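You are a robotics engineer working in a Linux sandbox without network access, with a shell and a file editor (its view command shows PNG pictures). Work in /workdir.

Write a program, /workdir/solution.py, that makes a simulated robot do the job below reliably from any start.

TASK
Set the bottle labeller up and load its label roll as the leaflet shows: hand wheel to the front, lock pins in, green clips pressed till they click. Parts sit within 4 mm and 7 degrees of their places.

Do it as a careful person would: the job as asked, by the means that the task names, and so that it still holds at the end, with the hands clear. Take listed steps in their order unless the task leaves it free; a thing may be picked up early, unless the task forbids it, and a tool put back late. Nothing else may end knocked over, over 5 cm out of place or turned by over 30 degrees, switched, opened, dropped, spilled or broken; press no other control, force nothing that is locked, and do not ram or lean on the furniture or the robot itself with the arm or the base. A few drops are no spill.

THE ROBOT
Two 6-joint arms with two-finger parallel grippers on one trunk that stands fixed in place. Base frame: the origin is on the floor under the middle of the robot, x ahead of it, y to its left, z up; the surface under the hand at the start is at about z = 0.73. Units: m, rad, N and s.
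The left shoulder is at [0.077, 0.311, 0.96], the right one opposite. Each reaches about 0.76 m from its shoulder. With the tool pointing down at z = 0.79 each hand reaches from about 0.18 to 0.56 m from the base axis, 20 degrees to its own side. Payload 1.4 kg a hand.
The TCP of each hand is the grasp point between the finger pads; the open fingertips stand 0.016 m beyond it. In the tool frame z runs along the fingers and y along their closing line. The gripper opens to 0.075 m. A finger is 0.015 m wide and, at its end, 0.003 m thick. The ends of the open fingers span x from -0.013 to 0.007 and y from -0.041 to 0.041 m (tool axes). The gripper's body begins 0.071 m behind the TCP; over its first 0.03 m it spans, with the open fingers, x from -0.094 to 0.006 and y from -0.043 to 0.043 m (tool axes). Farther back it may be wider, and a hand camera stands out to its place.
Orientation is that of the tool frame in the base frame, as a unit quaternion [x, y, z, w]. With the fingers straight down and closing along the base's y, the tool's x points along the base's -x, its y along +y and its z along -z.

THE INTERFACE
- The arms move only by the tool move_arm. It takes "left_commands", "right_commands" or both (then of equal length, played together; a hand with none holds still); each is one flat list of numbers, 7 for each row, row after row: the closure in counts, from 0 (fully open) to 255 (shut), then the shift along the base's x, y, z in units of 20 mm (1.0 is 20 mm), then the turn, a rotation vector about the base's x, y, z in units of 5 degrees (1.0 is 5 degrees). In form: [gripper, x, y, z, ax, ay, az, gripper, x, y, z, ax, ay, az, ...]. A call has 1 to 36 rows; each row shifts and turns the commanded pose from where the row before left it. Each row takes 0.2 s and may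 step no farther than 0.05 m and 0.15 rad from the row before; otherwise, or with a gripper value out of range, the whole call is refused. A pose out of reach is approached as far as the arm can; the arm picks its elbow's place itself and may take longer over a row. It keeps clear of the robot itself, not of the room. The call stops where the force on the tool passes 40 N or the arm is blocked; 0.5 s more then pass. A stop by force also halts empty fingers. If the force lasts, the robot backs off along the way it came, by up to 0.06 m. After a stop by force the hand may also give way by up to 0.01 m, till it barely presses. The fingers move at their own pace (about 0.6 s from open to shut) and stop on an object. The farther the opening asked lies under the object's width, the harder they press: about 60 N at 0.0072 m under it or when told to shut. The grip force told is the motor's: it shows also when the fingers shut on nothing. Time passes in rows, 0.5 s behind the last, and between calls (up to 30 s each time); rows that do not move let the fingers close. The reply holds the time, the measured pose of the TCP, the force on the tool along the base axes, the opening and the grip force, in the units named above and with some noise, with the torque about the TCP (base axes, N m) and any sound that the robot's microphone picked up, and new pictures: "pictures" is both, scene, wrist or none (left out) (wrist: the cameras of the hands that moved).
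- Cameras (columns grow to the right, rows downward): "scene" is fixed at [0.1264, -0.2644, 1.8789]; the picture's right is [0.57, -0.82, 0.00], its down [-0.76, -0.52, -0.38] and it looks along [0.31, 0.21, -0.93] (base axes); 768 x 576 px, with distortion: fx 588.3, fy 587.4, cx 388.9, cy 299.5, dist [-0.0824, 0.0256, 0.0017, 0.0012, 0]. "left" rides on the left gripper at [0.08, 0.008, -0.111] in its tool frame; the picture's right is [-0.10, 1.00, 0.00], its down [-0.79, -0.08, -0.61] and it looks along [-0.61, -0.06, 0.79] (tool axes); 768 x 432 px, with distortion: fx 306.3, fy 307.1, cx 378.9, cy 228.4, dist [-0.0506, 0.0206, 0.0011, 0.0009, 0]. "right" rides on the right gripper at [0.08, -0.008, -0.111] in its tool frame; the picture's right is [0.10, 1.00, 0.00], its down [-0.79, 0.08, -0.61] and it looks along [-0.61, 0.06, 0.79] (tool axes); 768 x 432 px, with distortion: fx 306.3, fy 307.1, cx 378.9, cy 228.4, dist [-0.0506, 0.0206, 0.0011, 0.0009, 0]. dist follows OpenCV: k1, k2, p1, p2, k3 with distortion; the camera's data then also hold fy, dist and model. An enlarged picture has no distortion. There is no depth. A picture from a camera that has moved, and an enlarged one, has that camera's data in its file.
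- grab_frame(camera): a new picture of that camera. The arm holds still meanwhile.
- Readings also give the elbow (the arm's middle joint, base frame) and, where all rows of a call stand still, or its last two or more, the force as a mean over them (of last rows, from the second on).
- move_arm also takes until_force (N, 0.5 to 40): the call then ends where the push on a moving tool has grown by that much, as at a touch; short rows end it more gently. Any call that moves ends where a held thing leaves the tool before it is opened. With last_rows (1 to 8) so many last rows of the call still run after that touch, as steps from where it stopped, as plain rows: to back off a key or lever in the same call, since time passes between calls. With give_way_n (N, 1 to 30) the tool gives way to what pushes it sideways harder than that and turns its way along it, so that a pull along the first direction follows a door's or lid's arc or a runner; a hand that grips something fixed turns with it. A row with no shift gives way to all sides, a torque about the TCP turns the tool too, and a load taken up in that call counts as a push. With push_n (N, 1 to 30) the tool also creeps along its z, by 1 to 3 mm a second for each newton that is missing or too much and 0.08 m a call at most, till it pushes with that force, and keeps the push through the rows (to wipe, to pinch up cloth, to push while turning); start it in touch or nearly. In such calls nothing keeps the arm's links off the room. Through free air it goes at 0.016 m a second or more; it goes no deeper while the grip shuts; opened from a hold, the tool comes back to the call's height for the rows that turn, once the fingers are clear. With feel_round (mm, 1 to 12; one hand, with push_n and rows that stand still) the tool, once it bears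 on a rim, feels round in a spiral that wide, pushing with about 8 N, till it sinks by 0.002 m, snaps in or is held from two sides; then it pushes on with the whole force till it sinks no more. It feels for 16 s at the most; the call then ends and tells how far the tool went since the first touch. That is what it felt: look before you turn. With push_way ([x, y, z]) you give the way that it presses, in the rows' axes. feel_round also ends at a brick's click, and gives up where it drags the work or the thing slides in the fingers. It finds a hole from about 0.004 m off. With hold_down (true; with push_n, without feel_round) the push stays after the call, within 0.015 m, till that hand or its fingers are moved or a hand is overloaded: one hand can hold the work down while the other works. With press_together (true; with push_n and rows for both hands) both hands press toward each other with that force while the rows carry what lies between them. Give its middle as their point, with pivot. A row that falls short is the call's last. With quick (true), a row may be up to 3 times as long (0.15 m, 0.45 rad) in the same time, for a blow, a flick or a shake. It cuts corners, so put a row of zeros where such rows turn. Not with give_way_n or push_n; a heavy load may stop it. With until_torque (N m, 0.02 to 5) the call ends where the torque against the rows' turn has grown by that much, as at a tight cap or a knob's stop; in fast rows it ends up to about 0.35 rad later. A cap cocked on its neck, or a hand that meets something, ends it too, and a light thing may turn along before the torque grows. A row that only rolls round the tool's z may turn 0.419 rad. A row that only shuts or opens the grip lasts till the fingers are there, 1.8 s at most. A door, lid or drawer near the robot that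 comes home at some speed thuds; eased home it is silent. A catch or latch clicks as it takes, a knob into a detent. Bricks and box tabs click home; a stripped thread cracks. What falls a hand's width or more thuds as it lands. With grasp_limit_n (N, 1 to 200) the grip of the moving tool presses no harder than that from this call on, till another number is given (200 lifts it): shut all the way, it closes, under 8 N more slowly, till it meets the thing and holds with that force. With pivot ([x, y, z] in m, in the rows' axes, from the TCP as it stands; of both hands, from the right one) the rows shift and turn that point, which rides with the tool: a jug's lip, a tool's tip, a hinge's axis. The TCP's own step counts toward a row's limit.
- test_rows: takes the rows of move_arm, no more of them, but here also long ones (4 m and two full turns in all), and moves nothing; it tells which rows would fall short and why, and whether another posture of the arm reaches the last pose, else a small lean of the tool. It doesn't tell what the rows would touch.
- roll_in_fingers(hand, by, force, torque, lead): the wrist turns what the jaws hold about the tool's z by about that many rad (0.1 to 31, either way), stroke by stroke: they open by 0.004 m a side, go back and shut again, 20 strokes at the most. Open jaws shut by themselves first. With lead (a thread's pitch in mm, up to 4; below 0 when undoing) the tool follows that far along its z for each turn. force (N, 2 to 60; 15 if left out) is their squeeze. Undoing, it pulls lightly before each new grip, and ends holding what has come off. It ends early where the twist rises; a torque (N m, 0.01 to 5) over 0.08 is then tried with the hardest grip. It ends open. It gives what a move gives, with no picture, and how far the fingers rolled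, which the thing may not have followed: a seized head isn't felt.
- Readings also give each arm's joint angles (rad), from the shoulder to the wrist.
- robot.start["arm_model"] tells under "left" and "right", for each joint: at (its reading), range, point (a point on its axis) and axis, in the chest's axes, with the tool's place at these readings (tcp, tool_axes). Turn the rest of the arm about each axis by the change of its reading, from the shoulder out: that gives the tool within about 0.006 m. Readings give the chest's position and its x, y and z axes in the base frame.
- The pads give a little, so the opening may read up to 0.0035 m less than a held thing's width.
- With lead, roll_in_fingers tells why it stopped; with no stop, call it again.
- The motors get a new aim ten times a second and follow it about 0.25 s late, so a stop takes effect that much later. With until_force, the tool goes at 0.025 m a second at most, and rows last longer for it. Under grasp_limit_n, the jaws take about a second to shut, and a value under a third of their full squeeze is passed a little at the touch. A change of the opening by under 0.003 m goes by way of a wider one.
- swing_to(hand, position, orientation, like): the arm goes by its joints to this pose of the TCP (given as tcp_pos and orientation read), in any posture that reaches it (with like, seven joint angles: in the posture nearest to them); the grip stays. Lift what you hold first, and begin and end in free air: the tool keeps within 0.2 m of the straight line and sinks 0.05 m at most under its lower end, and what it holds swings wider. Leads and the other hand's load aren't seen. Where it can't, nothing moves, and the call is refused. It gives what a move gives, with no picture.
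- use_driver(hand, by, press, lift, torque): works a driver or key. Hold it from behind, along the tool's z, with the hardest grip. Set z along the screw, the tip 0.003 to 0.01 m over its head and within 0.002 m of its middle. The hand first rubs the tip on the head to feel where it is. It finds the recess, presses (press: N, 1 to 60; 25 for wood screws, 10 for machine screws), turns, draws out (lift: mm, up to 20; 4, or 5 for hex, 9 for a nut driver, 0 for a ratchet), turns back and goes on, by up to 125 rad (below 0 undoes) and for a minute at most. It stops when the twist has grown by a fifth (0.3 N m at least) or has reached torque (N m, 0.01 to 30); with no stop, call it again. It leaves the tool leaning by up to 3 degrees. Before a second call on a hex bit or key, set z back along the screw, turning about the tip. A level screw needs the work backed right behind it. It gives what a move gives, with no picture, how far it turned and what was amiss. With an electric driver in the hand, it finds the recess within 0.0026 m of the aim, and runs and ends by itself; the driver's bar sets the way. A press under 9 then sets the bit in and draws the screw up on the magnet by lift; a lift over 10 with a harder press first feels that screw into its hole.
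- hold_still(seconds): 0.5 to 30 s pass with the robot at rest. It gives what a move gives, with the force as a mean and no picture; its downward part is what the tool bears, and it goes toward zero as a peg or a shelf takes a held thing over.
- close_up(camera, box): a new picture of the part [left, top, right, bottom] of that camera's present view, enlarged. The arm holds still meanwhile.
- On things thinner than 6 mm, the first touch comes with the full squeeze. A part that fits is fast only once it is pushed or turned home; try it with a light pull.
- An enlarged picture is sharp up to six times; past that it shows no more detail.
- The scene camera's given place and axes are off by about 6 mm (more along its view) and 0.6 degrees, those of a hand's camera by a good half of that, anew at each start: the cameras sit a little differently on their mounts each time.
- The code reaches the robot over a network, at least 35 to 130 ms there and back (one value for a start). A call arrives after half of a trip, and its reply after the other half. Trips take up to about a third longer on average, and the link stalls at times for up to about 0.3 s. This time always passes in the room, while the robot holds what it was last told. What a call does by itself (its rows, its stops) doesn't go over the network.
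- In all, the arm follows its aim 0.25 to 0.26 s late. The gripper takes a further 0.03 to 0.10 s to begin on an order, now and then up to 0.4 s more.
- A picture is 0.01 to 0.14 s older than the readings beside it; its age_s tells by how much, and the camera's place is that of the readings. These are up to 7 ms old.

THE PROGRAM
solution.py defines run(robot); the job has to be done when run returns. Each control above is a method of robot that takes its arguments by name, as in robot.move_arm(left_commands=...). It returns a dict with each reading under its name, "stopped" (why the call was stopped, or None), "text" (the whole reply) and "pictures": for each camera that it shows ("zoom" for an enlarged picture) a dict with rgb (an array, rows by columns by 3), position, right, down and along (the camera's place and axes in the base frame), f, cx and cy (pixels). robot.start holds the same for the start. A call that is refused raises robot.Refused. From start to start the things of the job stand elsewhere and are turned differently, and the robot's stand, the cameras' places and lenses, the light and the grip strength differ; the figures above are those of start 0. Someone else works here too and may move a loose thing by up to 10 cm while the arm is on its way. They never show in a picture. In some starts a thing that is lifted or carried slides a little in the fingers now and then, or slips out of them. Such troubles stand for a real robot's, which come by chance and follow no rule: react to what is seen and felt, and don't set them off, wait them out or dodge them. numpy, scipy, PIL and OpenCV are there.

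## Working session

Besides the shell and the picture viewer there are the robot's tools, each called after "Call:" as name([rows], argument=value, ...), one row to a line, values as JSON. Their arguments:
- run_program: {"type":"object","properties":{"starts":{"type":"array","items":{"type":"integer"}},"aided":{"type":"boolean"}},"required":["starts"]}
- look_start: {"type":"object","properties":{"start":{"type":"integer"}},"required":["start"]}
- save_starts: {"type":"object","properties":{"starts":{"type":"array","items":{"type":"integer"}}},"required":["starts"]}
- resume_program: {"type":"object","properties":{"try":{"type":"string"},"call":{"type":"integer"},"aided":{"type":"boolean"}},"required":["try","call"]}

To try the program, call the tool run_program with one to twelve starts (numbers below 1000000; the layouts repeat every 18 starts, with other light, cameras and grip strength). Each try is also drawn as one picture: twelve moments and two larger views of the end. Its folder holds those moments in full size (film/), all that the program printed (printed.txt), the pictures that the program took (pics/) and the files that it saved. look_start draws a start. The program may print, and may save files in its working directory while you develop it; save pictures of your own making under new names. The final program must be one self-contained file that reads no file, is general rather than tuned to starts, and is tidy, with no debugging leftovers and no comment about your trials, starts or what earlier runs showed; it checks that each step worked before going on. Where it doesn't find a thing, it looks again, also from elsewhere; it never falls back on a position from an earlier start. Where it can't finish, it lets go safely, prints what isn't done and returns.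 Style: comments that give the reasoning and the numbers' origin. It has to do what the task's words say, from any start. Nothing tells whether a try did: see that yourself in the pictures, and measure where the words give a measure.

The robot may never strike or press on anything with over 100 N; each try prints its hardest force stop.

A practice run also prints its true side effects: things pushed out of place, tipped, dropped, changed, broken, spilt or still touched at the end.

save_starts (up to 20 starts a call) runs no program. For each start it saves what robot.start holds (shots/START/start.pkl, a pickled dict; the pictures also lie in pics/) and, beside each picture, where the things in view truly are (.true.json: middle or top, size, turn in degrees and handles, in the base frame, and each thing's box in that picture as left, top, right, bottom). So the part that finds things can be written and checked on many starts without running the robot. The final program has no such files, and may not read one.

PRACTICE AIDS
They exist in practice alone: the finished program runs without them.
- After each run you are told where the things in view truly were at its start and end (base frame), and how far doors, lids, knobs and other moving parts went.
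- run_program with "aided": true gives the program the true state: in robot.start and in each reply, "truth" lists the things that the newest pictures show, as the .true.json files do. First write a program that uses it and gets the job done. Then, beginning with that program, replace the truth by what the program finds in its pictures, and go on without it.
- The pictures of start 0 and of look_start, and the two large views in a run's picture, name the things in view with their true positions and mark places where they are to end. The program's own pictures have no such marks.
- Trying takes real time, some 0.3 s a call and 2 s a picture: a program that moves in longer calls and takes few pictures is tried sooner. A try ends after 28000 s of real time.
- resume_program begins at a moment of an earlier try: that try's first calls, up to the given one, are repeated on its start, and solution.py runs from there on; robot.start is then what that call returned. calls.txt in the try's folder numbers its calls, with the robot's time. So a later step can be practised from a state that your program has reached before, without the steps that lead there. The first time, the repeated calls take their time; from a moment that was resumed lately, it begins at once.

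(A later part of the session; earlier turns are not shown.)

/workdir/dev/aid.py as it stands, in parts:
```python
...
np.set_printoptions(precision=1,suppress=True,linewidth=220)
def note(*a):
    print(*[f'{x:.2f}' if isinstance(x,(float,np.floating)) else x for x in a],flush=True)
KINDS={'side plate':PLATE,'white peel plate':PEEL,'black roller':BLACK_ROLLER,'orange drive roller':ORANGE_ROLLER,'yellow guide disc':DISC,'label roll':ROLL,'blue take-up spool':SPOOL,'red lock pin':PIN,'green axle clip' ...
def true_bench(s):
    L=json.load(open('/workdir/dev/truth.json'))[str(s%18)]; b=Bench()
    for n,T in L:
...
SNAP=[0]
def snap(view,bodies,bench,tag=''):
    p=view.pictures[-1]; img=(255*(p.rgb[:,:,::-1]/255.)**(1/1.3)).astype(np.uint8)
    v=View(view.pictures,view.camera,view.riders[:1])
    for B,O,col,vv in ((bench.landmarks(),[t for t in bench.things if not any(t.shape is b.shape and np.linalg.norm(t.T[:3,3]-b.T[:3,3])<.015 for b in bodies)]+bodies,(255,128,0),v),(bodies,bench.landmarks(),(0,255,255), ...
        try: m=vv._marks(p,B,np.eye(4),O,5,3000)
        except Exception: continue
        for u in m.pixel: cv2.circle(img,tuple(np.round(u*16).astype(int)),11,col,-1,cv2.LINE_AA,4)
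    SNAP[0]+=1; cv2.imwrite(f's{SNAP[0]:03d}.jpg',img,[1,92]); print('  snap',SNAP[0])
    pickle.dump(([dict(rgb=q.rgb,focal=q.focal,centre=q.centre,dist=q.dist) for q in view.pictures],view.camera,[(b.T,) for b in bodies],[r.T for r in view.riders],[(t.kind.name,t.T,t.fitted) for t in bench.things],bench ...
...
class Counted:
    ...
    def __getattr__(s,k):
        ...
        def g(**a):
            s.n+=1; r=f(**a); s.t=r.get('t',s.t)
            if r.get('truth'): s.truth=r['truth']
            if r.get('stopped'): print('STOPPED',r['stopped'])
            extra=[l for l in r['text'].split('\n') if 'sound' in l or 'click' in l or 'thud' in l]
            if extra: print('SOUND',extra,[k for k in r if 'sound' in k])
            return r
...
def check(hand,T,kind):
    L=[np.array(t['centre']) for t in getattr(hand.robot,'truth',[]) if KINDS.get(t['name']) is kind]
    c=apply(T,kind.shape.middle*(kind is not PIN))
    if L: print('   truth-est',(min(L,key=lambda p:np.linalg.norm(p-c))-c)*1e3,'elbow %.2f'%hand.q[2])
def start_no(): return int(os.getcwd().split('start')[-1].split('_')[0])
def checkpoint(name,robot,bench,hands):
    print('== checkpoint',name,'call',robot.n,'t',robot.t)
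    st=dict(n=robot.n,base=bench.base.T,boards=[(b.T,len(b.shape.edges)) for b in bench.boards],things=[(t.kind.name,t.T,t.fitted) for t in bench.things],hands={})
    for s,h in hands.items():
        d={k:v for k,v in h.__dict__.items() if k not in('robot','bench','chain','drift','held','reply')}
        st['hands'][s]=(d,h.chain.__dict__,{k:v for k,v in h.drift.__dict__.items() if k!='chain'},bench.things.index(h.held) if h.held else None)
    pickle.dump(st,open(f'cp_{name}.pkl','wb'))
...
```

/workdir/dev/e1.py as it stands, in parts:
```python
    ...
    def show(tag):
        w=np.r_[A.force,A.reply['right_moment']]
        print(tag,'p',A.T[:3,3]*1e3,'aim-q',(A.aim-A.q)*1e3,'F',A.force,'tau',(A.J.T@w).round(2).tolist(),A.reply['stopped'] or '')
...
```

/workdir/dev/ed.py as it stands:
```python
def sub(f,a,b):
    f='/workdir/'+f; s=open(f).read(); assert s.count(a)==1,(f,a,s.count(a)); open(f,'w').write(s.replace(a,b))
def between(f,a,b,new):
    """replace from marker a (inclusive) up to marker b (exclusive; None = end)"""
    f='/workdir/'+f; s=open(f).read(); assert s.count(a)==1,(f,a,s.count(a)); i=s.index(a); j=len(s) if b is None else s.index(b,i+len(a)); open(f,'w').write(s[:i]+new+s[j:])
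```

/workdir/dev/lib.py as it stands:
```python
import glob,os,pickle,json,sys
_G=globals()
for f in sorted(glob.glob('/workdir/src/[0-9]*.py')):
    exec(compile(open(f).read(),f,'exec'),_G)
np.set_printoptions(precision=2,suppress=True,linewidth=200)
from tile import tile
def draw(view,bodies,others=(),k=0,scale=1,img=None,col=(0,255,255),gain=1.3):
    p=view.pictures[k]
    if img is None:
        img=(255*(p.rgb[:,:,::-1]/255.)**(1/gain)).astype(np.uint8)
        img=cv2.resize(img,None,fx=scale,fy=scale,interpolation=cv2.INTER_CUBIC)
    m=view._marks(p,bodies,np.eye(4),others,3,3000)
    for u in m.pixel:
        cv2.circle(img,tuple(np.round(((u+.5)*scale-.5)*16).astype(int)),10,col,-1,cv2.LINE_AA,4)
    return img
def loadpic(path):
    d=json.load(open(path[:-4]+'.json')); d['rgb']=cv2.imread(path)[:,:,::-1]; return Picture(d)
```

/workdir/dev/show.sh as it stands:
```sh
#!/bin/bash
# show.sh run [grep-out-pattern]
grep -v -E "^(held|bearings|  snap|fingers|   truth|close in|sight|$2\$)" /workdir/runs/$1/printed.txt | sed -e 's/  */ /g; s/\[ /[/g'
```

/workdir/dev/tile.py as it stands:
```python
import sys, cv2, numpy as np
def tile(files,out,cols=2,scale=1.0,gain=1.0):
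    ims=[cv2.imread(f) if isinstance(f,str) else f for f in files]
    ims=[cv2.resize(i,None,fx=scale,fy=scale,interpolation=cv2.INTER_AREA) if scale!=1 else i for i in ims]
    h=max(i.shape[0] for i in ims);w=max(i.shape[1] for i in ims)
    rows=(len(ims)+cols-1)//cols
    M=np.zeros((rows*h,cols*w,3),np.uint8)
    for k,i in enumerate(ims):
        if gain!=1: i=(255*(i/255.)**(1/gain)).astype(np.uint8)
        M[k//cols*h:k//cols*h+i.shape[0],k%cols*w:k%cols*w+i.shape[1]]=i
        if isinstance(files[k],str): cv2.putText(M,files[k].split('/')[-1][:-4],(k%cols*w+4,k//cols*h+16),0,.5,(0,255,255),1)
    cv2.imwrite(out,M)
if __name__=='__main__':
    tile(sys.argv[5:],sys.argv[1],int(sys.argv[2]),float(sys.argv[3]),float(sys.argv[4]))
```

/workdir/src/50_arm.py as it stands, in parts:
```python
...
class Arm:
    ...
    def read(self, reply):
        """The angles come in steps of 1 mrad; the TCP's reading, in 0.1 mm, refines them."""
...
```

View /workdir/pics/leaf.png

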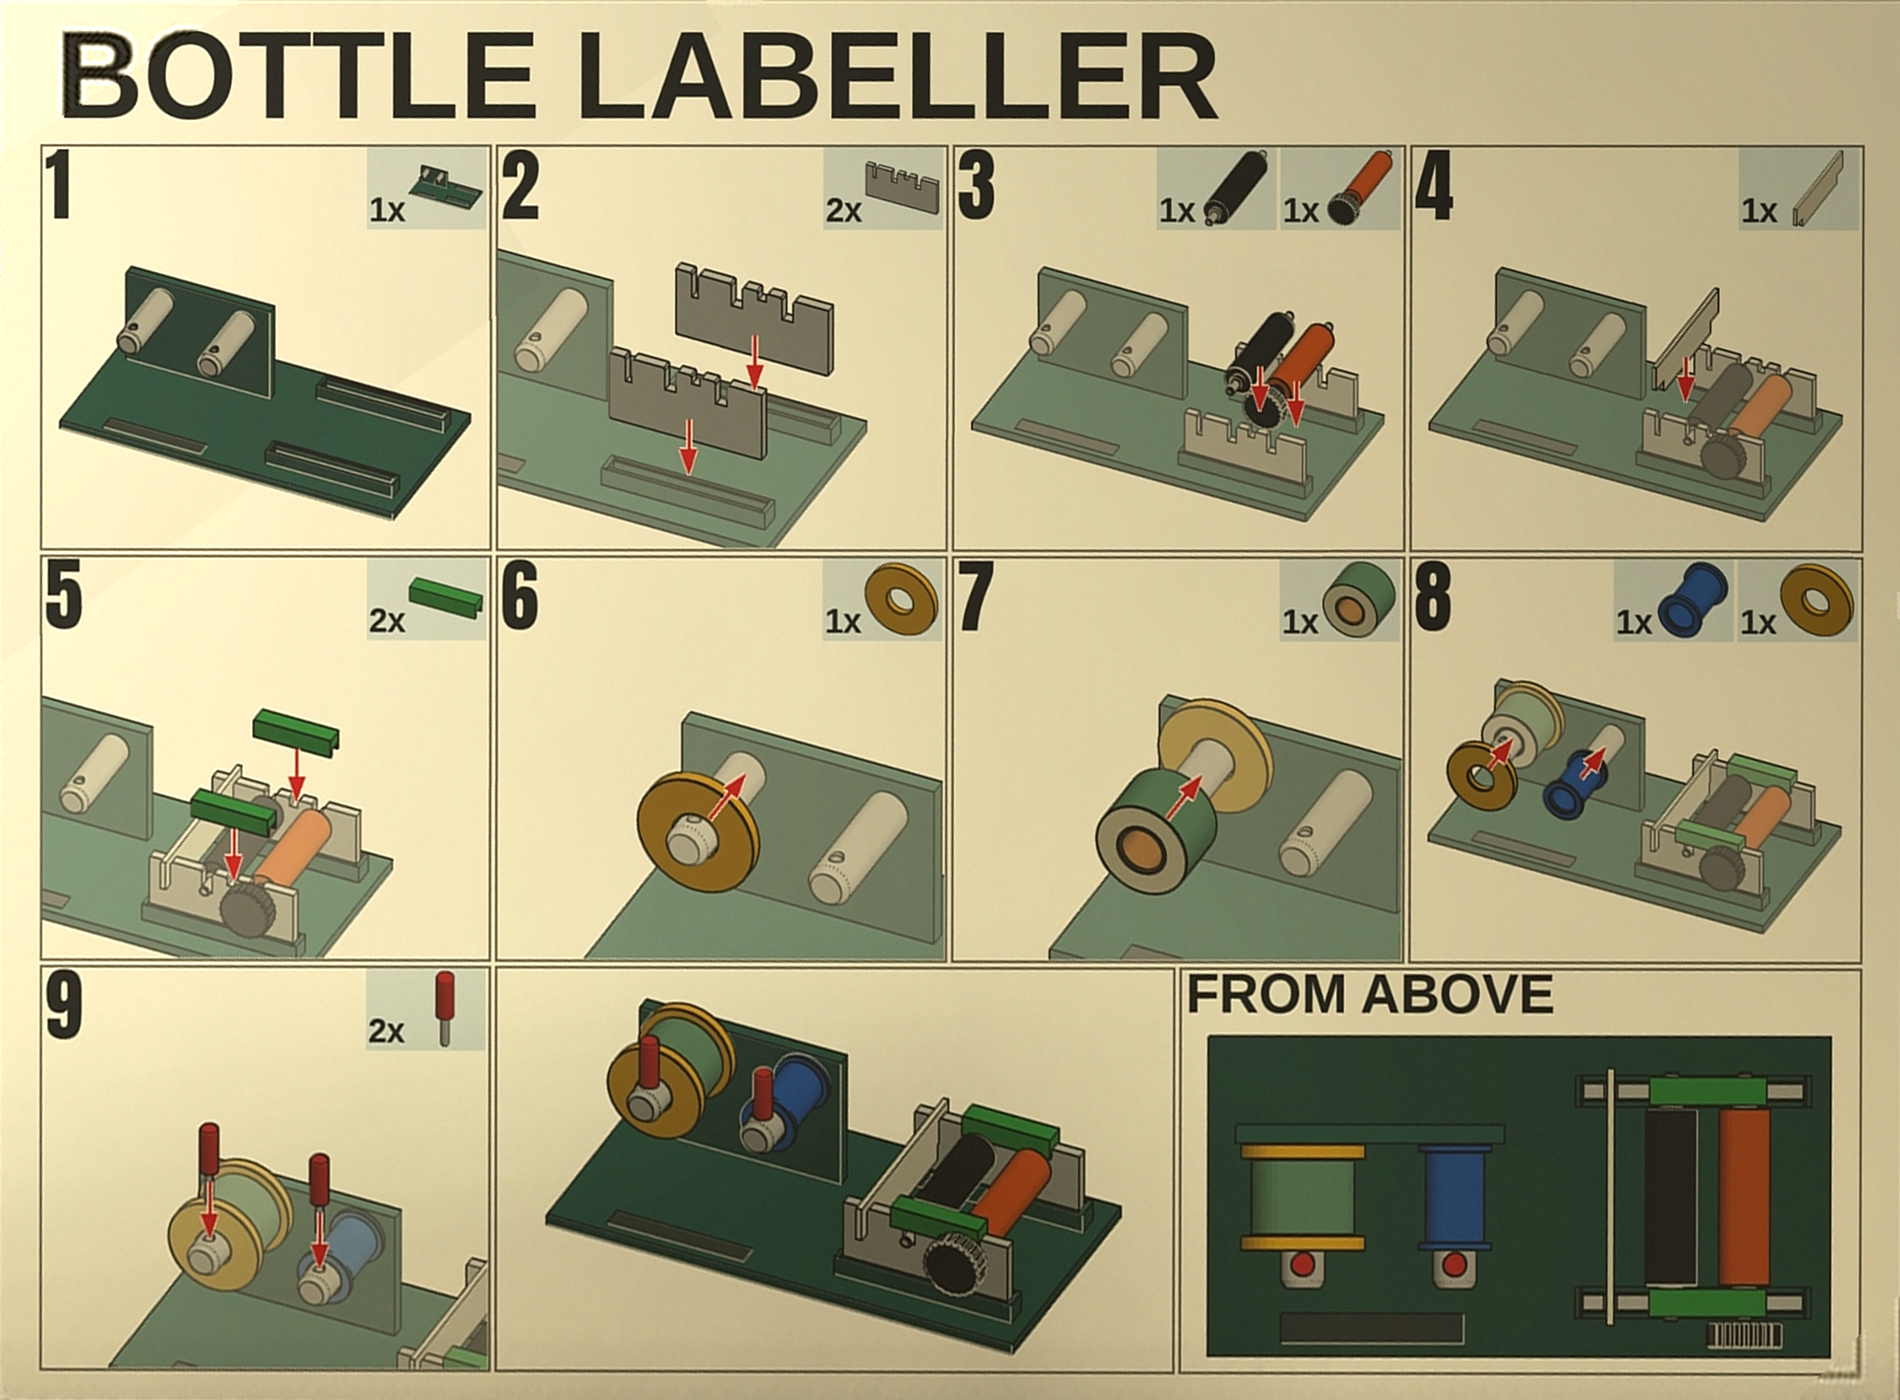

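View /workdir/start0/pics/000_scene.png

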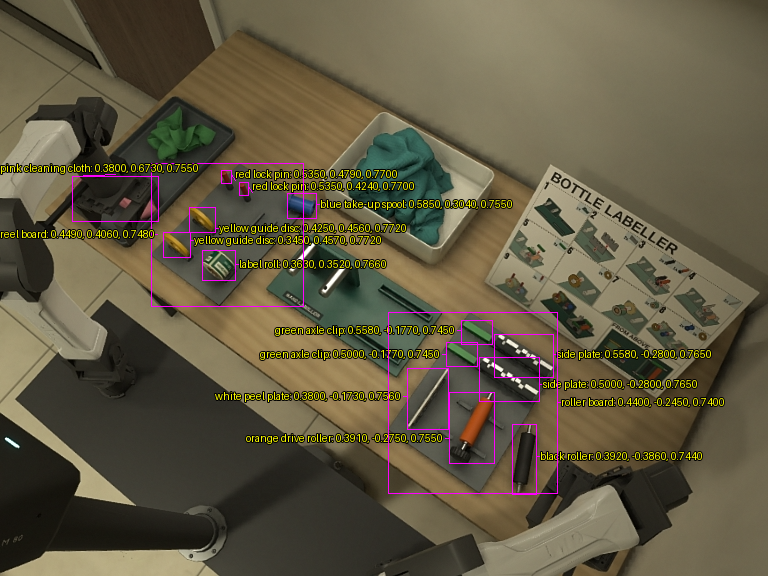

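```bash
cd /workdir; cat dev/cal.py; ls runs | tail -20; dev/show.sh 018_start22 "zzz|" | grep -v '^$' | tail -60
```

```text
from lib import *
import re
from scipy.spatial import cKDTree
def mkpic(d):
    p=Picture.__new__(Picture); p.rgb=d['rgb']; p.size=np.array(p.rgb.shape[1::-1]); p.focal=d['focal']; p.centre=d['centre']; p.dist=d['dist']; p.masks={}; return p
KN={k.name:k for k in (PLATE,PEEL,BLACK_ROLLER,ORANGE_ROLLER,DISC,ROLL,SPOOL,PIN,CLIP)}
def load(run):
    txt=open(f'../runs/{run}/printed.txt').read(); out=[]
    te={int(a):np.array(b.split(),float)*MM for a,b in re.findall(r'snap (\d+)\n   truth-est \[([^\]]*)\]',txt)}
    for f in sorted(glob.glob(f'../runs/{run}/s*.pkl')):
        n=int(f[-7:-4]); pics,cam,bod,rid,things,base,half,kn=pickle.load(open(f,'rb'))[:8]
        v=dict(run=run,n=n,pics=[mkpic(p) for p in pics],cam=cam,T=bod[0][0],kind=KN[kn[0]],fing=Body(finger_shape(2*(half/MM-24.4)),rid[0],2*MM),held=len(rid)>1,things=things,base=base,true=None)
        if n in te: v['true']=apply(v['T'],v['kind'].shape.middle*(v['kind'] is not PIN))+te[n]
        out.append(v)
    return out
def rows(pic,cam,shape,T,perturbed,others,width,pivot):
    """residuals across edges; jacobian for the body's motion (world axes, about pivot) and for the params"""
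    body=Body(shape,T); m=Marks(pic,cam,[body],others,3,900)
    if len(m.point)<5: return None
    eye=apply(inv(T),cam[:3,3]); C=inv(cam)@T; full=apply(C,shape.samples(eye)[0])
    idx=cKDTree(full).query(m.point)[1]
    Jp=np.zeros((len(idx),len(perturbed)))
    for k,s in enumerate(perturbed):
        P=s.samples(eye)[0]
        if len(P)==len(full): Jp[:,k]=((pic.project(apply(C,P[idx]))-m.pixel)*m.normal).sum(1)/1e-3
    J=m.jacobian(apply(inv(cam),pivot))@np.kron(np.eye(2),cam[:3,:3].T)
    off,st=m.crossings(7); slack=np.hypot(.9,.25*MM*pic.focal[0]/m.point[:,2])
    merit=st*np.exp(-.5*(off/(width*slack[:,None]))**2); c=merit.argmax(1); r=np.arange(len(c))
    return J,Jp,off[r,c],merit[r,c]/(2*slack)**2,(merit[r,c]>.15).mean()
def adjust(views,models,P,sig,widths=(3,2.5,2,1.6,1.3,1.1,1.1,1.1)):
    """models: name->func(P). 'base' and kinds."""
    keys=list(sig); P0=dict(P)
    for w in widths:
        sh={n:f(P) for n,f in models.items()}
        own={n:[k for k in keys if k.startswith(PRE[n])] for n in models}
        per={n:[f({**P,k:P[k]+1e-3}) for k in own[n]] for n,f in models.items()}
        H=np.diag([1/sig[k]**2 for k in keys]); g=np.array([(P0[k]-P[k])/sig[k]**2 for k in keys]); back=[]; shares=[]
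        for v in views:
            A=np.zeros((12+len(keys),)*2); b=np.zeros(12+len(keys)); piv=v['T'][:3,3]; nm=v['kind'].name
            part=Body(sh.get(nm,v['kind'].shape),v['T'],1.5*MM); base=Body(sh.get('base',BASE),v['base']); fing=v['fing'].at(v['cam']@v['fing'].T)
            rest=[Body(sh.get(n,KN[n].shape),T,1.5*MM) for n,T,f in v['things'] if f and not (n==nm and np.linalg.norm(T[:3,3]-piv)<.012)]
            for pic in v['pics']:
                for name,body,oth in (('base',base,[part,fing,*rest]),(nm,part,[base,fing,*rest])):
                    R=rows(pic,v['cam'],body.shape,body.T,per.get(name,[]),oth,w,piv)
                    if R is None: continue
                    J,Jp,r,wt,share=R; shares.append(share); F=np.zeros((len(r),len(b))); F[:,:6]=-J
                    if name!='base': F[:,6:12]=J
                    F[:,[12+keys.index(k) for k in own.get(name,[])]]=Jp
                    A+=F.T@(F*wt[:,None]); b+=F.T@(wt*r)
            A[:12,:12]+=np.diag(1/np.tile(np.repeat([10*MM,5*DEG],3),2)**2)
            if v['true'] is not None:
                c=apply(v['T'],v['kind'].shape.middle); F=np.zeros((3,len(b))); F[:,6:9]=np.eye(3); F[:,9:12]=-skew(c-piv)
                A+=F.T@F/(.4*MM)**2; b+=F.T@(v['true']-c)/(.4*MM)**2
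            Ai=np.linalg.inv(A[:12,:12]); H+=A[12:,12:]-A[12:,:12]@Ai@A[:12,12:]; g+=b[12:]-A[12:,:12]@Ai@b[:12]; back.append((Ai,A[:12,12:],b[:12],piv))
        d=np.linalg.solve(H,g)
        for k,x in zip(keys,d): P[k]+=x
        for v,(Ai,B,b,piv) in zip(views,back):
            x=Ai@(b-B@d); v['cam']=twist(x[:6],piv)@v['cam']; v['T']=twist(x[6:],piv)@v['T']
        res=np.array([v['true']-apply(v['T'],v['kind'].shape.middle) for v in views if v['true'] is not None])/MM
        print('w',w,'share %.3f'%np.mean(shares),'step %.2f'%np.abs(d).max(),res.mean(0) if len(res) else '',res.std(0) if len(res) else '',flush=True)
    sd=np.sqrt(np.diag(np.linalg.inv(H)))
    print(' '.join('%s %.2f>%.2f(%.2f)'%(k,P0[k],P[k],s) for k,s in zip(keys,sd)))
    return sh
BASE=base_shape()
PRE={'base':'b_','side plate':'s_','black roller':'r_','orange roller':('r_','o_'),'lock pin':'p_','peel plate':'e_','green clip':'c_','guide disc':'d_','label roll':'l_','spool':'u_'}
def m_base(P):
    p=lambda k:P['b_'+k]
    s=Shape().box((p('x0'),p('x1')),(p('y0'),p('y1')),(0,p('deck')))
    s.box((p('wx0'),p('wx1')),(p('wy0'),p('wy1')),(10,p('wz')))
    for y in (p('sy0'),p('sy1')):
        s.lathe([(p('se'),p('sr0')),(p('se1'),p('sr')),(28,p('sr'))],(0,y,p('sz')))
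        s.ring(np.array([p('px'),y,p('pz')]),2,p('pr'),(1,0),(1,0))
    for x in (p('kx0'),p('kx1')):
        s.socket((x,p('ky')),(p('ki0'),p('ki1')),p('kw'),(10,p('kz')))
    L=[(p('lx0'),p('ly0'),10),(p('lx1'),p('ly0'),10),(p('lx1'),p('ly1'),10),(p('lx0'),p('ly1'),10)]
    for a,b in zip(L,L[1:]+L[:1]): s.line(a,b,EZ,EZ)
    return s
def m_plate(P):
    p=lambda k:P['s_'+k]; h=p('h'); o=[(-p('w'),-h),(p('w'),-h),(p('w'),h)]
    for k in '0123':
        y,w,d=p('y'+k),p('w'+k),p('d'+k); o+=[(y+s*w/2,h-l*d) for s,l in ((1,0),(1,1),(-1,1),(-1,0))]
    o.append((-p('w'),h)); s=Shape().prism(o,0,(-p('t'),p('t')))
    for (l,t),(r,_) in zip(o[2::2],o[3::2]): s.block((-4,4),(r,l),(-h,t))
    return s
def m_roller(P,front,back,col):
    p=lambda k:P['r_'+k]; c=[(p('l'),p('cr')),(p('cl'),p('cr')),(p('cl'),p('a'))]
    return Shape().lathe([(-p('l'),p('r')),(p('l'),p('r'))],colour=col).lathe(c+[(back,p('a'))]).lathe(front+mirrored(c)[:3])
def m_black(P): return m_roller(P,[(-P['r_e'],P['r_a'])],P['r_e'],BLACK)
def m_orange(P): return m_roller(P,[(P['o_0'],P['o_r']),(P['o_1'],P['o_r']),(P['o_1'],P['r_a'])],65,ORANGE)
def m_pin(P):
    p=lambda k:P['p_'+k]
    return Shape().lathe([(p('z1'),p('r')),(p('z2'),p('r')),(p('z3'),p('r3'))],axis=2,colour=RED).lathe([(p('z0'),p('a0')),(p('z0b'),p('a')),(p('z1'),p('a'))],axis=2)
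def m_disc(P): return reel_shape([(P['d_t'],P['d_r'])],[P['d_b']],YELLOW)
def m_roll(P): return reel_shape([(P['l_t'],P['l_r'])],[P['l_b'],P['l_b2']])
def m_spool(P): return reel_shape([(P['u_0'],P['u_r']),(P['u_0'],P['u_R']),(P['u_1'],P['u_R'])],[P['u_b']],BLUE)
def m_peel(P):
    p=lambda k:P['e_'+k]; half=[(p('z1'),p('x1')),(p('ear'),p('x1')),(p('ear'),p('x0')),(p('z0'),p('x0'))]
    return Shape().prism(half+[(z,-x) for z,x in half[::-1]],1,(-p('t'),p('t'))).block((-51.2,51.2),(-2,2),(-18,18)).block((-68,68),(-2,2),(PEEL_EAR,18))
def m_clip(P): return Shape().box((-P['c_x'],P['c_x']),(-P['c_y'],P['c_y']),(P['c_z0'],P['c_z1']),GREEN)
P=dict(b_x0=-85,b_x1=85,b_y0=-170,b_y1=170,b_deck=9.7,b_wx0=28.4,b_wx1=37.3,b_wy0=8.8,b_wy1=154.7,b_wz=105,b_sy0=118.4,b_sy1=35.2,b_se=-49,b_sr0=9,b_se1=-45,b_sr=12,b_sz=85,b_px=-36,b_pz=96.55,b_pr=3.7,
 b_kx0=-56,b_kx1=56,b_ky=-95,b_ki0=9,b_ki1=121,b_kw=3.8,b_kz=23.6,b_lx0=-77.7,b_lx1=-62,b_ly0=30.1,b_ly1=130,
 s_h=27.5,s_w=60,s_t=4,s_y0=45,s_w0=5.1,s_d0=20,s_y1=12,s_w1=9,s_d1=18,s_y2=-8,s_w2=6.6,s_d2=7,s_y3=-28,s_w3=9,s_d3=18,
 r_l=47,r_r=13.9,r_cr=6.8,r_cl=50,r_a=3.8,r_e=66,o_0=-79.2,o_1=-66.2,o_r=19.7,
 p_z0=-30,p_z0b=-28,p_a0=2,p_a=3,p_z1=-6.2,p_r=6.5,p_z2=29,p_z3=30,p_r3=5.5,d_t=4,d_r=34,d_b=13.6,l_t=20,l_r=28,l_b=13.9,l_b2=14.8,u_0=24.2,u_r=16,u_R=20,u_1=28,u_b=12.8,
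 e_z1=18,e_x1=68,e_ear=-5.5,e_x0=51.2,e_z0=-18,e_t=2,c_x=7.4,c_y=32,c_z0=-7.5,c_z1=7.4)
MODELS={'base':m_base,'side plate':m_plate,'black roller':m_black,'orange roller':m_orange,'lock pin':m_pin,'guide disc':m_disc,'label roll':m_roll,'spool':m_spool,'peel plate':m_peel,'green clip':m_clip}
if __name__=='__main__':
    for a in sys.argv[1:]:
        if '=' in a: P[a.split('=')[0]]=float(a.split('=')[1])
    sys.argv=[a for a in sys.argv if '=' not in a]
    V=[v for r in sys.argv[1:] for v in load(r) if v['true'] is not None and np.linalg.norm(v['true']-apply(v['T'],v['kind'].shape.middle))<(.007 if v['kind'] in (PIN,PEEL) else .003)]
    for v in V:
        if v['kind'] is PEEL:
            v['T']=shifted(v['T'],v['true']-v['T'][:3,3])
    M={n:f for n,f in MODELS.items() if n=='base' or any(v['kind'].name==n for v in V)}; print(len(V),list(M))
    pre=tuple(x for n in M for x in np.atleast_1d(PRE[n]))
    sh=adjust(V,M,P,{k:.7 for k in P if k.startswith(pre)})
    for n in M:
        r=np.array([v['true']-apply(v['T'],v['kind'].shape.middle) for v in V if v['kind'].name==n])/MM
        if len(r): print(n,len(r),r.mean(0),r.std(0))
    pickle.dump((P,[{k:x for k,x in v.items() if k in('run','n','cam','T')} for v in V]),open('cal.pkl','wb'))
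    I=[]
    for v in [v for v in V if v['kind'] is PIN][:3:2]:
        vw=View(v['pics'],v['cam'],[v['fing']]); pin=Body(sh['lock pin'],v['T'])
        I.append(draw(vw,[pin],k=1,scale=2,img=draw(vw,[Body(sh['base'],v['base'])],[pin]+[Body(KN[n].shape,T) for n,T,f in v['things'] if f],k=1,scale=2,col=(255,128,0)))[:,400:1136])
    if I: cv2.imwrite('../pics/t.png',np.hstack(I))
005_start5
006_start5
007_start9
008_start1
008_start2
009_start3
010_start1
011_start1
012_start1
013_start1
014_start1
015_start1
016_start0
016_start1
017_start1
017_start18
018_start10
018_start19
018_start2
018_start22
shoved 0 0 0 [-1. -1.5 6.8 0.3 -0.1 0. ]
shoved 0 0 0 [-0.3 0.9 6.2 0.2 -0. 0. ]
seen [-1.5 -0.4 9. 0.9 -1.1 0. ]
line up [1. -0.3 36.8 -0.7 0.3 -0. ]
line up [1.5 -0.9 29.3 -0.6 0.8 -0. ]
engaged [-0.2 -0.6 21.2 -0.1 1.6 0. ]
shoved 13 0 0 [-1.6 -0.8 10.4 -0.1 0.7 -0. ]
shoved 2 0 0 [-0.3 -0. 7.8 -0. 0.4 0. ]
shoved 0 0 0 [-0.7 -0.7 7.7 0.1 0.2 0. ]
shoved 0 0 0 [0.1 1. 7.2 0.1 0.1 0. ]
shoved 5 -7 0 [-1.6 -1.1 9.7 -0.6 -1.1 -0. ]
shoved 2 0 0 [-0.4 1.4 7.3 -0.1 -0.2 -0. ]
shoved 0 0 0 [-1.7 -0.7 7. -0. -0.1 -0. ]
shoved 0 0 0 [-0.8 1.4 6.7 -0. -0.1 -0. ]
shoved 5 7 0 [0.3 1.3 7.9 0.5 1.1 0. ]
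shoved 0 0 0 [-0.8 -0.8 7. 0.3 0.4 0. ]
shoved 0 0 0 [-0.4 0.6 6.7 0.2 0.3 0. ]
seen [-1.4 0.1 9. 0.8 -0.6 0. ]
line up [-0.9 1.8 33.4 -0.3 0.7 -0. ]
line up [2.6 -0.1 30.2 -0.5 0.1 -0. ]
line up [1.7 -0.2 30.1 -0.6 0.4 -0. ]
engaged [0.2 1. 21.3 -0.1 1.4 0. ]
shoved 13 0 0 [-1.7 -0.9 8.9 -0.1 0.6 -0. ]
shoved 1 0 0 [-0.3 1. 7.5 -0. 0.1 -0. ]
shoved 0 0 0 [-1.6 -1.5 6.9 0. 0.1 0. ]
shoved 5 -7 0 [-1.6 -1.4 9.7 -0.4 -1. -0. ]
shoved 2 0 0 [-0.6 1.1 7.3 0.1 0.2 0. ]
shoved 0 0 0 [-0.8 0.5 7.2 0.3 0.2 0. ]
shoved 0 0 0 [-0.6 0.9 6.5 0.2 0.1 0. ]
shoved 5 7 0 [0.3 1.3 7.9 0.6 1. 0. ]
shoved 0 0 0 [-1. -1. 7. 0.6 0.1 0. ]
shoved 0 0 0 [-0.5 0.8 6.8 0.5 0.2 0. ]
seen [-1.4 0.1 9.1 0.8 -0.3 0. ]
FINAL left lock pin [-1.5 0.4 -0.4 -0.5 -0.7 -0. ]
== checkpoint p11 call 301 t 365.7
plan 0.00 35.00
gap 11.80 57.10
== checkpoint t12 call 318 t 390.1
line up [2.3 -0.3 40.3 -0.6 -1. -0. ]
line up [1.1 -1.2 30.8 -0.3 0.1 -0. ]
engaged [-1.3 0.3 18.3 0.7 1.2 0. ]
shoved 10 0 0 [-1.9 -0.4 6.2 0.1 0.3 0. ]
shoved 0 0 0 [-0.1 1.4 4.8 0.1 0. 0. ]
shoved 0 0 0 [-2. -1. 4.3 -0. 0.2 -0. ]
shoved 2 -7 0 [-2.5 -1.3 7.1 -0.6 -1.3 -0. ]
shoved 0 0 0 [-0.6 0.9 5. 0.1 -0.4 0. ]
shoved 0 0 0 [-0.7 1. 4.8 0.2 -0.3 0. ]
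shoved 0 0 0 [-1. 1.2 4.2 0.2 -0.2 0. ]
shoved 2 7 0 [0.4 1.5 5.2 0.6 0.7 0. ]
shoved 0 0 0 [-1.7 -1.3 4.9 0.3 -0.1 0. ]
shoved 0 0 0 [-0.5 1.1 4.1 0.3 0. 0. ]
seen [-0.7 0.2 6.4 0.8 -0.3 0. ]
line up [0. 0.6 31.6 0.1 0.2 0. ]
line up [1.1 -1.2 31.1 -0.3 0. -0. ]
engaged [-1.7 -0.6 19.4 0.6 1.1 0. ]
shoved 11 0 0 [-1.3 0.4 5.6 0.2 0.5 0. ]
shoved 0 0 0 [-1.5 0.5 -0.7 -0. 0.2 0. ]
seen [-3.2 0.9 -0.5 1.5 5.4 0. ]
FINAL right lock pin [-1.6 0.7 0.1 -0. -1.9 0. ]
== checkpoint p12 call 366 t 444.3
```

```bash
cd /workdir; grep -n -E "snap|seen|FINAL|truth|checkpoint" runs/018_start22/printed.txt | tail -62 | cut -c1-110; ls runs/018_start22 | tail -5; ls runs/018_start22/film
```

```text
166:   truth-est [-0.3  0.3 -0.2] elbow 1.86
172:  snap 32
173:   truth-est [ 0.5 -0.5 -0.5] elbow 1.68
174:seen [-0.5 -0.8  0.3  0.  -0.5  0.3]
178:  snap 33
179:FINAL outer disc [-0.3 -0.1 -1.3 -0.  -0.4 -0.6]
180:== checkpoint p10 call 159 t 197.9
185:  snap 34
189:  snap 35
194:  snap 36
195:== checkpoint t11 call 184 t 230.8
198:  snap 37
199:   truth-est [-0.5 -0.4  0.4] elbow 1.70
202:  snap 38
203:   truth-est [-0.4 -0.7  0.1] elbow 1.71
207:  snap 39
208:   truth-est [-0.9 -0.6  0. ] elbow 1.71
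223:  snap 40
224:   truth-est [ 0.5  0.1 -0.5] elbow 1.76
225:seen [-1.5 -0.4  9.   0.9 -1.1  0. ]
228:  snap 41
229:   truth-est [-0.   0.  -0.3] elbow 1.69
233:  snap 42
234:   truth-est [-0.5 -0.4  0.2] elbow 1.69
250:  snap 43
251:   truth-est [ 0.4 -0.4 -0.5] elbow 1.75
252:seen [-1.4  0.1  9.   0.8 -0.6  0. ]
255:  snap 44
256:   truth-est [-0.1 -0.1  0.1] elbow 1.69
260:  snap 45
261:   truth-est [-0.6 -0.2  0.3] elbow 1.69
265:  snap 46
266:   truth-est [-0.7 -0.1  0.4] elbow 1.69
281:  snap 47
282:   truth-est [ 0.4 -0.4 -0.6] elbow 1.74
283:seen [-1.4  0.1  9.1  0.8 -0.3  0. ]
287:  snap 48
288:FINAL left lock pin [-1.5  0.4 -0.4 -0.5 -0.7 -0. ]
289:== checkpoint p11 call 301 t 365.7
294:  snap 49
298:  snap 50
303:  snap 51
304:== checkpoint t12 call 318 t 390.1
307:  snap 52
308:   truth-est [-0.5 -0.5 -0.4] elbow 1.44
311:  snap 53
312:   truth-est [-0.3  0.1  0.2] elbow 1.46
316:  snap 54
317:   truth-est [-0.1  0.  -0.3] elbow 1.46
332:  snap 55
333:   truth-est [ 0.7 -0.4  0.1] elbow 1.52
334:seen [-0.7  0.2  6.4  0.8 -0.3  0. ]
337:  snap 56
338:   truth-est [-0.   0.2 -0.1] elbow 1.46
342:  snap 57
343:   truth-est [-0.1 -0.  -0.6] elbow 1.46
350:  snap 58
351:   truth-est [ 2.2 -0.1  0. ] elbow 1.54
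352:seen [-3.2  0.9 -0.5  1.5  5.4  0. ]
356:  snap 59
357:FINAL right lock pin [-1.6  0.7  0.1 -0.  -1.9  0. ]
358:== checkpoint p12 call 366 t 444.3
s058.jpg
s058.pkl
s059.jpg
s059.pkl
solution.py
00_0s.png
01_23s.png
02_46s.png
03_70s.png
04_99s.png
05_122s.png
06_151s.png
07_193s.png
08_242s.png
09_301s.png
10_372s.png
11_444s.png
```

```bash
cd /workdir; python3 dev/tile.py pics/t.png 2 1.0 1.0 runs/018_start22/s040.jpg runs/018_start22/s048.jpg runs/018_start22/s055.jpg runs/018_start22/s058.jpg
```

```text
(no output)
```

View /workdir/pics/t.png

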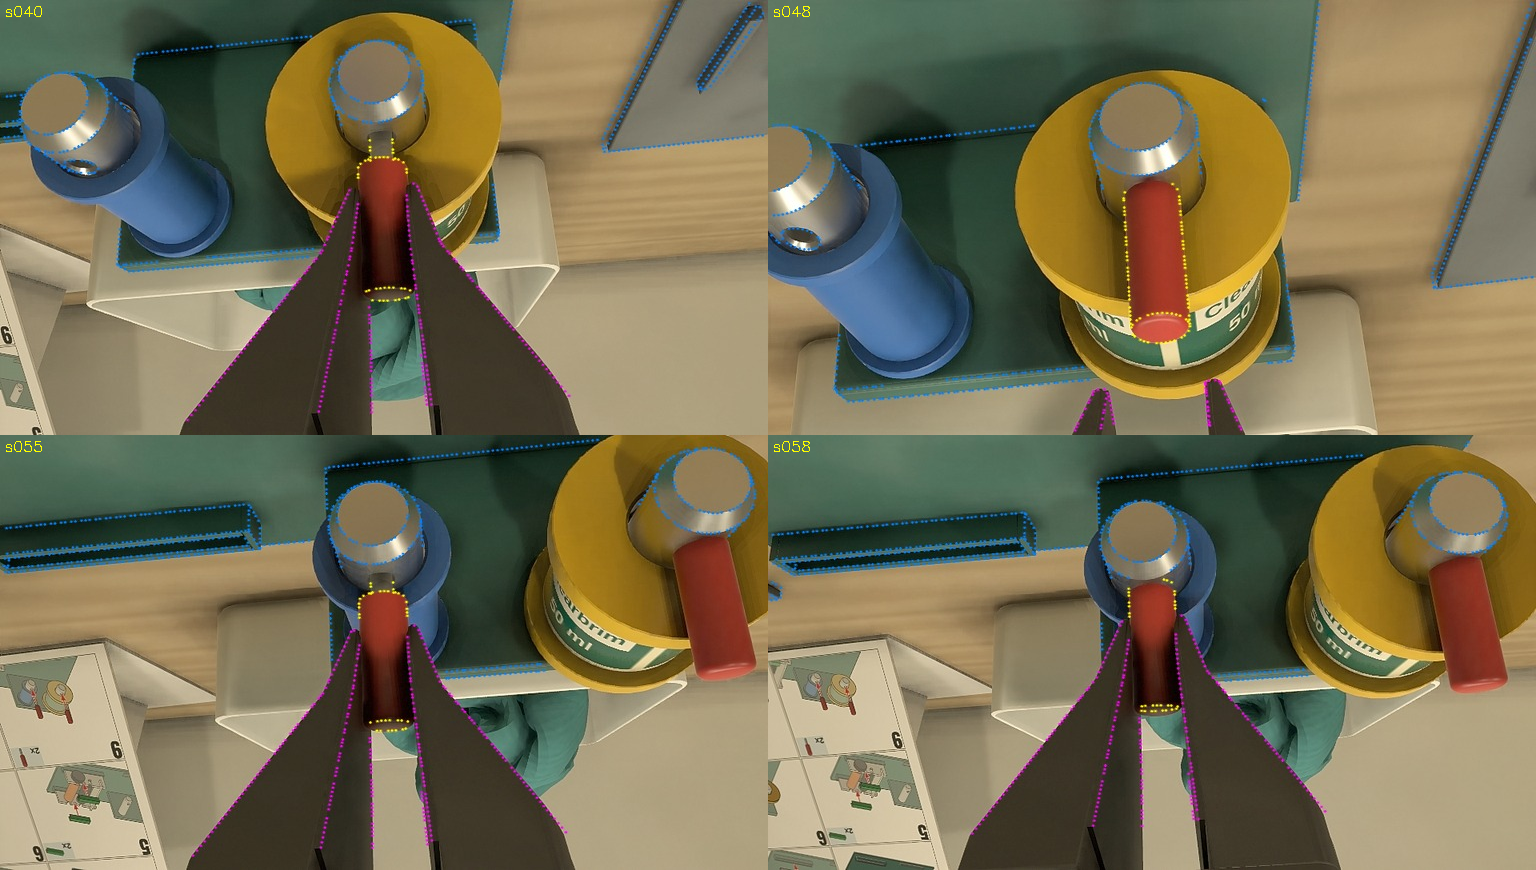

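```bash
cd /workdir; PYTHONPATH=dev python3 - <<'E'
from ed import *
sub('dev/aid.py',"""def note(*a):
    print(*[f'{x:.2f}' if isinstance(x,(float,np.floating)) else x for x in a],flush=True)
""","""LOG=[]
def note(*a):
    if not LOG: LOG.append(open('log.txt','w'))
    print(*[f'{x:.2f}' if isinstance(x,(float,np.floating)) else x for x in a],flush=True,file=LOG[0])
""")
sub('dev/aid.py',"print('  snap',SNAP[0])","note('  snap',SNAP[0])")
sub('dev/aid.py',"print('STOPPED'","note('STOPPED'")
sub('dev/aid.py',"print('SOUND'","note('SOUND'")
sub('dev/aid.py',"print('   truth-est'","note('   truth-est'")
sub('dev/aid.py',"print('== checkpoint'","note('== checkpoint'")
sub('dev/cal.py',"txt=open(f'../runs/{run}/printed.txt').read()","txt=open(f'../runs/{run}/log.txt' if os.path.exists(f'../runs/{run}/log.txt') else f'../runs/{run}/printed.txt').read()")
E
cat > dev/show.sh <<'E'
#!/bin/bash
# show.sh run [grep-out-pattern|]
grep -v -E "^(held|bearings|  snap|fingers|   truth|close in|sight|$2\$)" /workdir/runs/$1/log.txt | sed -e 's/  */ /g; s/\[ /[/g'
E
awk '/checkpoint p3/,/checkpoint p4/' runs/018_start10/printed.txt | grep -E "snap|truth|held|sight" | head -30; cd dev; timeout 500 python3 cal.py 018_start10 2>&1 | tail -12
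```

```text
sight peel plate 0.98 190 [-6.5 -0.9  7.9  0.3  2.1  0.2]
  snap 36
sight peel plate 0.97 573 [-3.3 -0.6  4.2  0.8  3.4  0.4]
  snap 37
held 0.93 429 [ 6.4 -0.4 -3.9 -0.1 -7.1 -0.3]
  snap 38
held 0.92 425 [ 1.4  0.1 -2.4 -0.  -0.2 -0.1]
  snap 39
   truth-est [ 0.8  1.2 -5.3] elbow 1.09
held 0.94 419 [-0.   0.1 -0.1 -0.   0.1  0. ]
  snap 40
   truth-est [ 0.4  0.1 -4.7] elbow 1.13
held 0.93 423 [ 0.   0.  -0.   0.1 -0.1 -0. ]
  snap 41
   truth-est [ 1.6  0.3 -4.4] elbow 1.13
held 0.92 424 [ 0.   0.  -0.   0.1 -0.1  0. ]
  snap 42
   truth-est [ 2.2  0.4 -4.2] elbow 1.15
held 0.91 425 [ 0.   0.   0.   0.  -0.1  0. ]
  snap 43
   truth-est [ 2.4  0.6 -4.2] elbow 1.15
held 0.93 287 [-0.8  0.7 -0.4  1.6  3.9  0.3]
  snap 44
   truth-est [ 1.4 -1.  -4.9] elbow 1.03
held 0.91 412 [-2.8  0.7 -1.1  0.5  3.   0.7]
  snap 45
   truth-est [ 4.2 -1.  -3.8] elbow 1.22
held 0.85 421 [-0.1 -0.2 -0.1  0.7  0.2 -0.5]
  snap 46
   truth-est [ 6.4 -0.7 -2.8] elbow 1.26
w 2.5 share 0.914 step 0.44 [-0.04 -0.02 -0.07] [0.3  0.3  0.25]
w 2 share 0.901 step 0.61 [-0.04 -0.03 -0.08] [0.29 0.31 0.26]
w 1.6 share 0.872 step 0.72 [-0.04 -0.02 -0.07] [0.28 0.31 0.26]
w 1.3 share 0.846 step 0.44 [-0.04 -0.01 -0.06] [0.27 0.3  0.26]
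w 1.1 share 0.828 step 0.34 [-0.03 -0.01 -0.06] [0.26 0.3  0.26]
w 1.1 share 0.826 step 0.21 [-0.03 -0.   -0.05] [0.26 0.3  0.26]
w 1.1 share 0.825 step 0.15 [-0.03 -0.   -0.05] [0.27 0.3  0.26]
b_x0 -85.00>-84.57(0.17) b_x1 85.00>83.84(0.21) b_y0 -170.00>-169.35(0.15) b_y1 170.00>169.22(0.30) b_deck 9.70>9.45(0.11) b_wx0 28.40>28.74(0.12) b_wx1 37.30>37.74(0.13) b_wy0 8.80>9.58(0.11) b_wy1 154.70>153.02(0.27) b_wz 105.00>103.80(0.10) b_sy0 118.40>118.16(0.24) b_sy1 35.20>35.16(0.14) b_se -49.00>-49.36(0.11) b_sr0 9.00>9.17(0.04) b_se1 -45.00>-45.04(0.11) b_sr 12.00>12.03(0.02) b_sz 85.00>85.50(0.10) b_px -36.00>-36.22(0.15) b_pz 96.55>97.36(0.12) b_pr 3.70>4.30(0.07) b_kx0 -56.00>-56.72(0.15) b_kx1 56.00>55.36(0.14) b_ky -95.00>-95.09(0.09) b_ki0 9.00>8.29(0.06) b_ki1 121.00>120.93(0.16) b_kw 3.80>3.65(0.04) b_kz 23.60>23.92(0.05) b_lx0 -77.70>-77.58(0.16) b_lx1 -62.00>-61.93(0.14) b_ly0 30.10>30.71(0.20) b_ly1 130.00>130.33(0.37) s_h 27.50>27.55(0.07) s_w 60.00>59.87(0.11) s_t 4.00>4.09(0.05) s_y0 45.00>44.89(0.09) s_w0 5.10>5.29(0.08) s_d0 20.00>20.25(0.11) s_y1 12.00>11.95(0.12) s_w1 9.00>8.82(0.21) s_d1 18.00>18.26(0.10) s_y2 -8.00>-8.10(0.08) s_w2 6.60>6.28(0.09) s_d2 7.00>6.95(0.08) s_y3 -28.00>-27.93(0.13) s_w3 9.00>8.99(0.20) s_d3 18.00>18.04(0.10) r_l 47.00>46.70(0.24) r_r 13.90>13.88(0.05) r_cr 6.80>7.15(0.05) r_cl 50.00>50.90(0.26) r_a 3.80>3.93(0.04) r_e 66.00>65.73(0.25) o_0 -79.20>-78.85(0.24) o_1 -66.20>-65.89(0.30) o_r 19.70>20.09(0.11) e_z1 18.00>18.72(0.54) e_x1 68.00>68.03(0.44) e_ear -5.50>-5.65(0.49) e_x0 51.20>50.68(0.59) e_z0 -18.00>-17.96(0.63) e_t 2.00>2.07(0.02)
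side plate 9 [-0.03 -0.05 -0.07] [0.44 0.15 0.37]
black roller 6 [-0.23  0.12 -0.28] [0.1  0.26 0.19]
orange roller 3 [0.26 0.18 0.23] [0.08 0.22 0.2 ]
peel plate 15 [-0.01 -0.06 -0.01] [0.08 0.37 0.07]
```

```bash
cd /workdir; python3 dev/tile.py pics/t.png 2 1.0 1.0 runs/018_start10/s038.jpg runs/018_start10/s040.jpg
```

```text
(no output)
```

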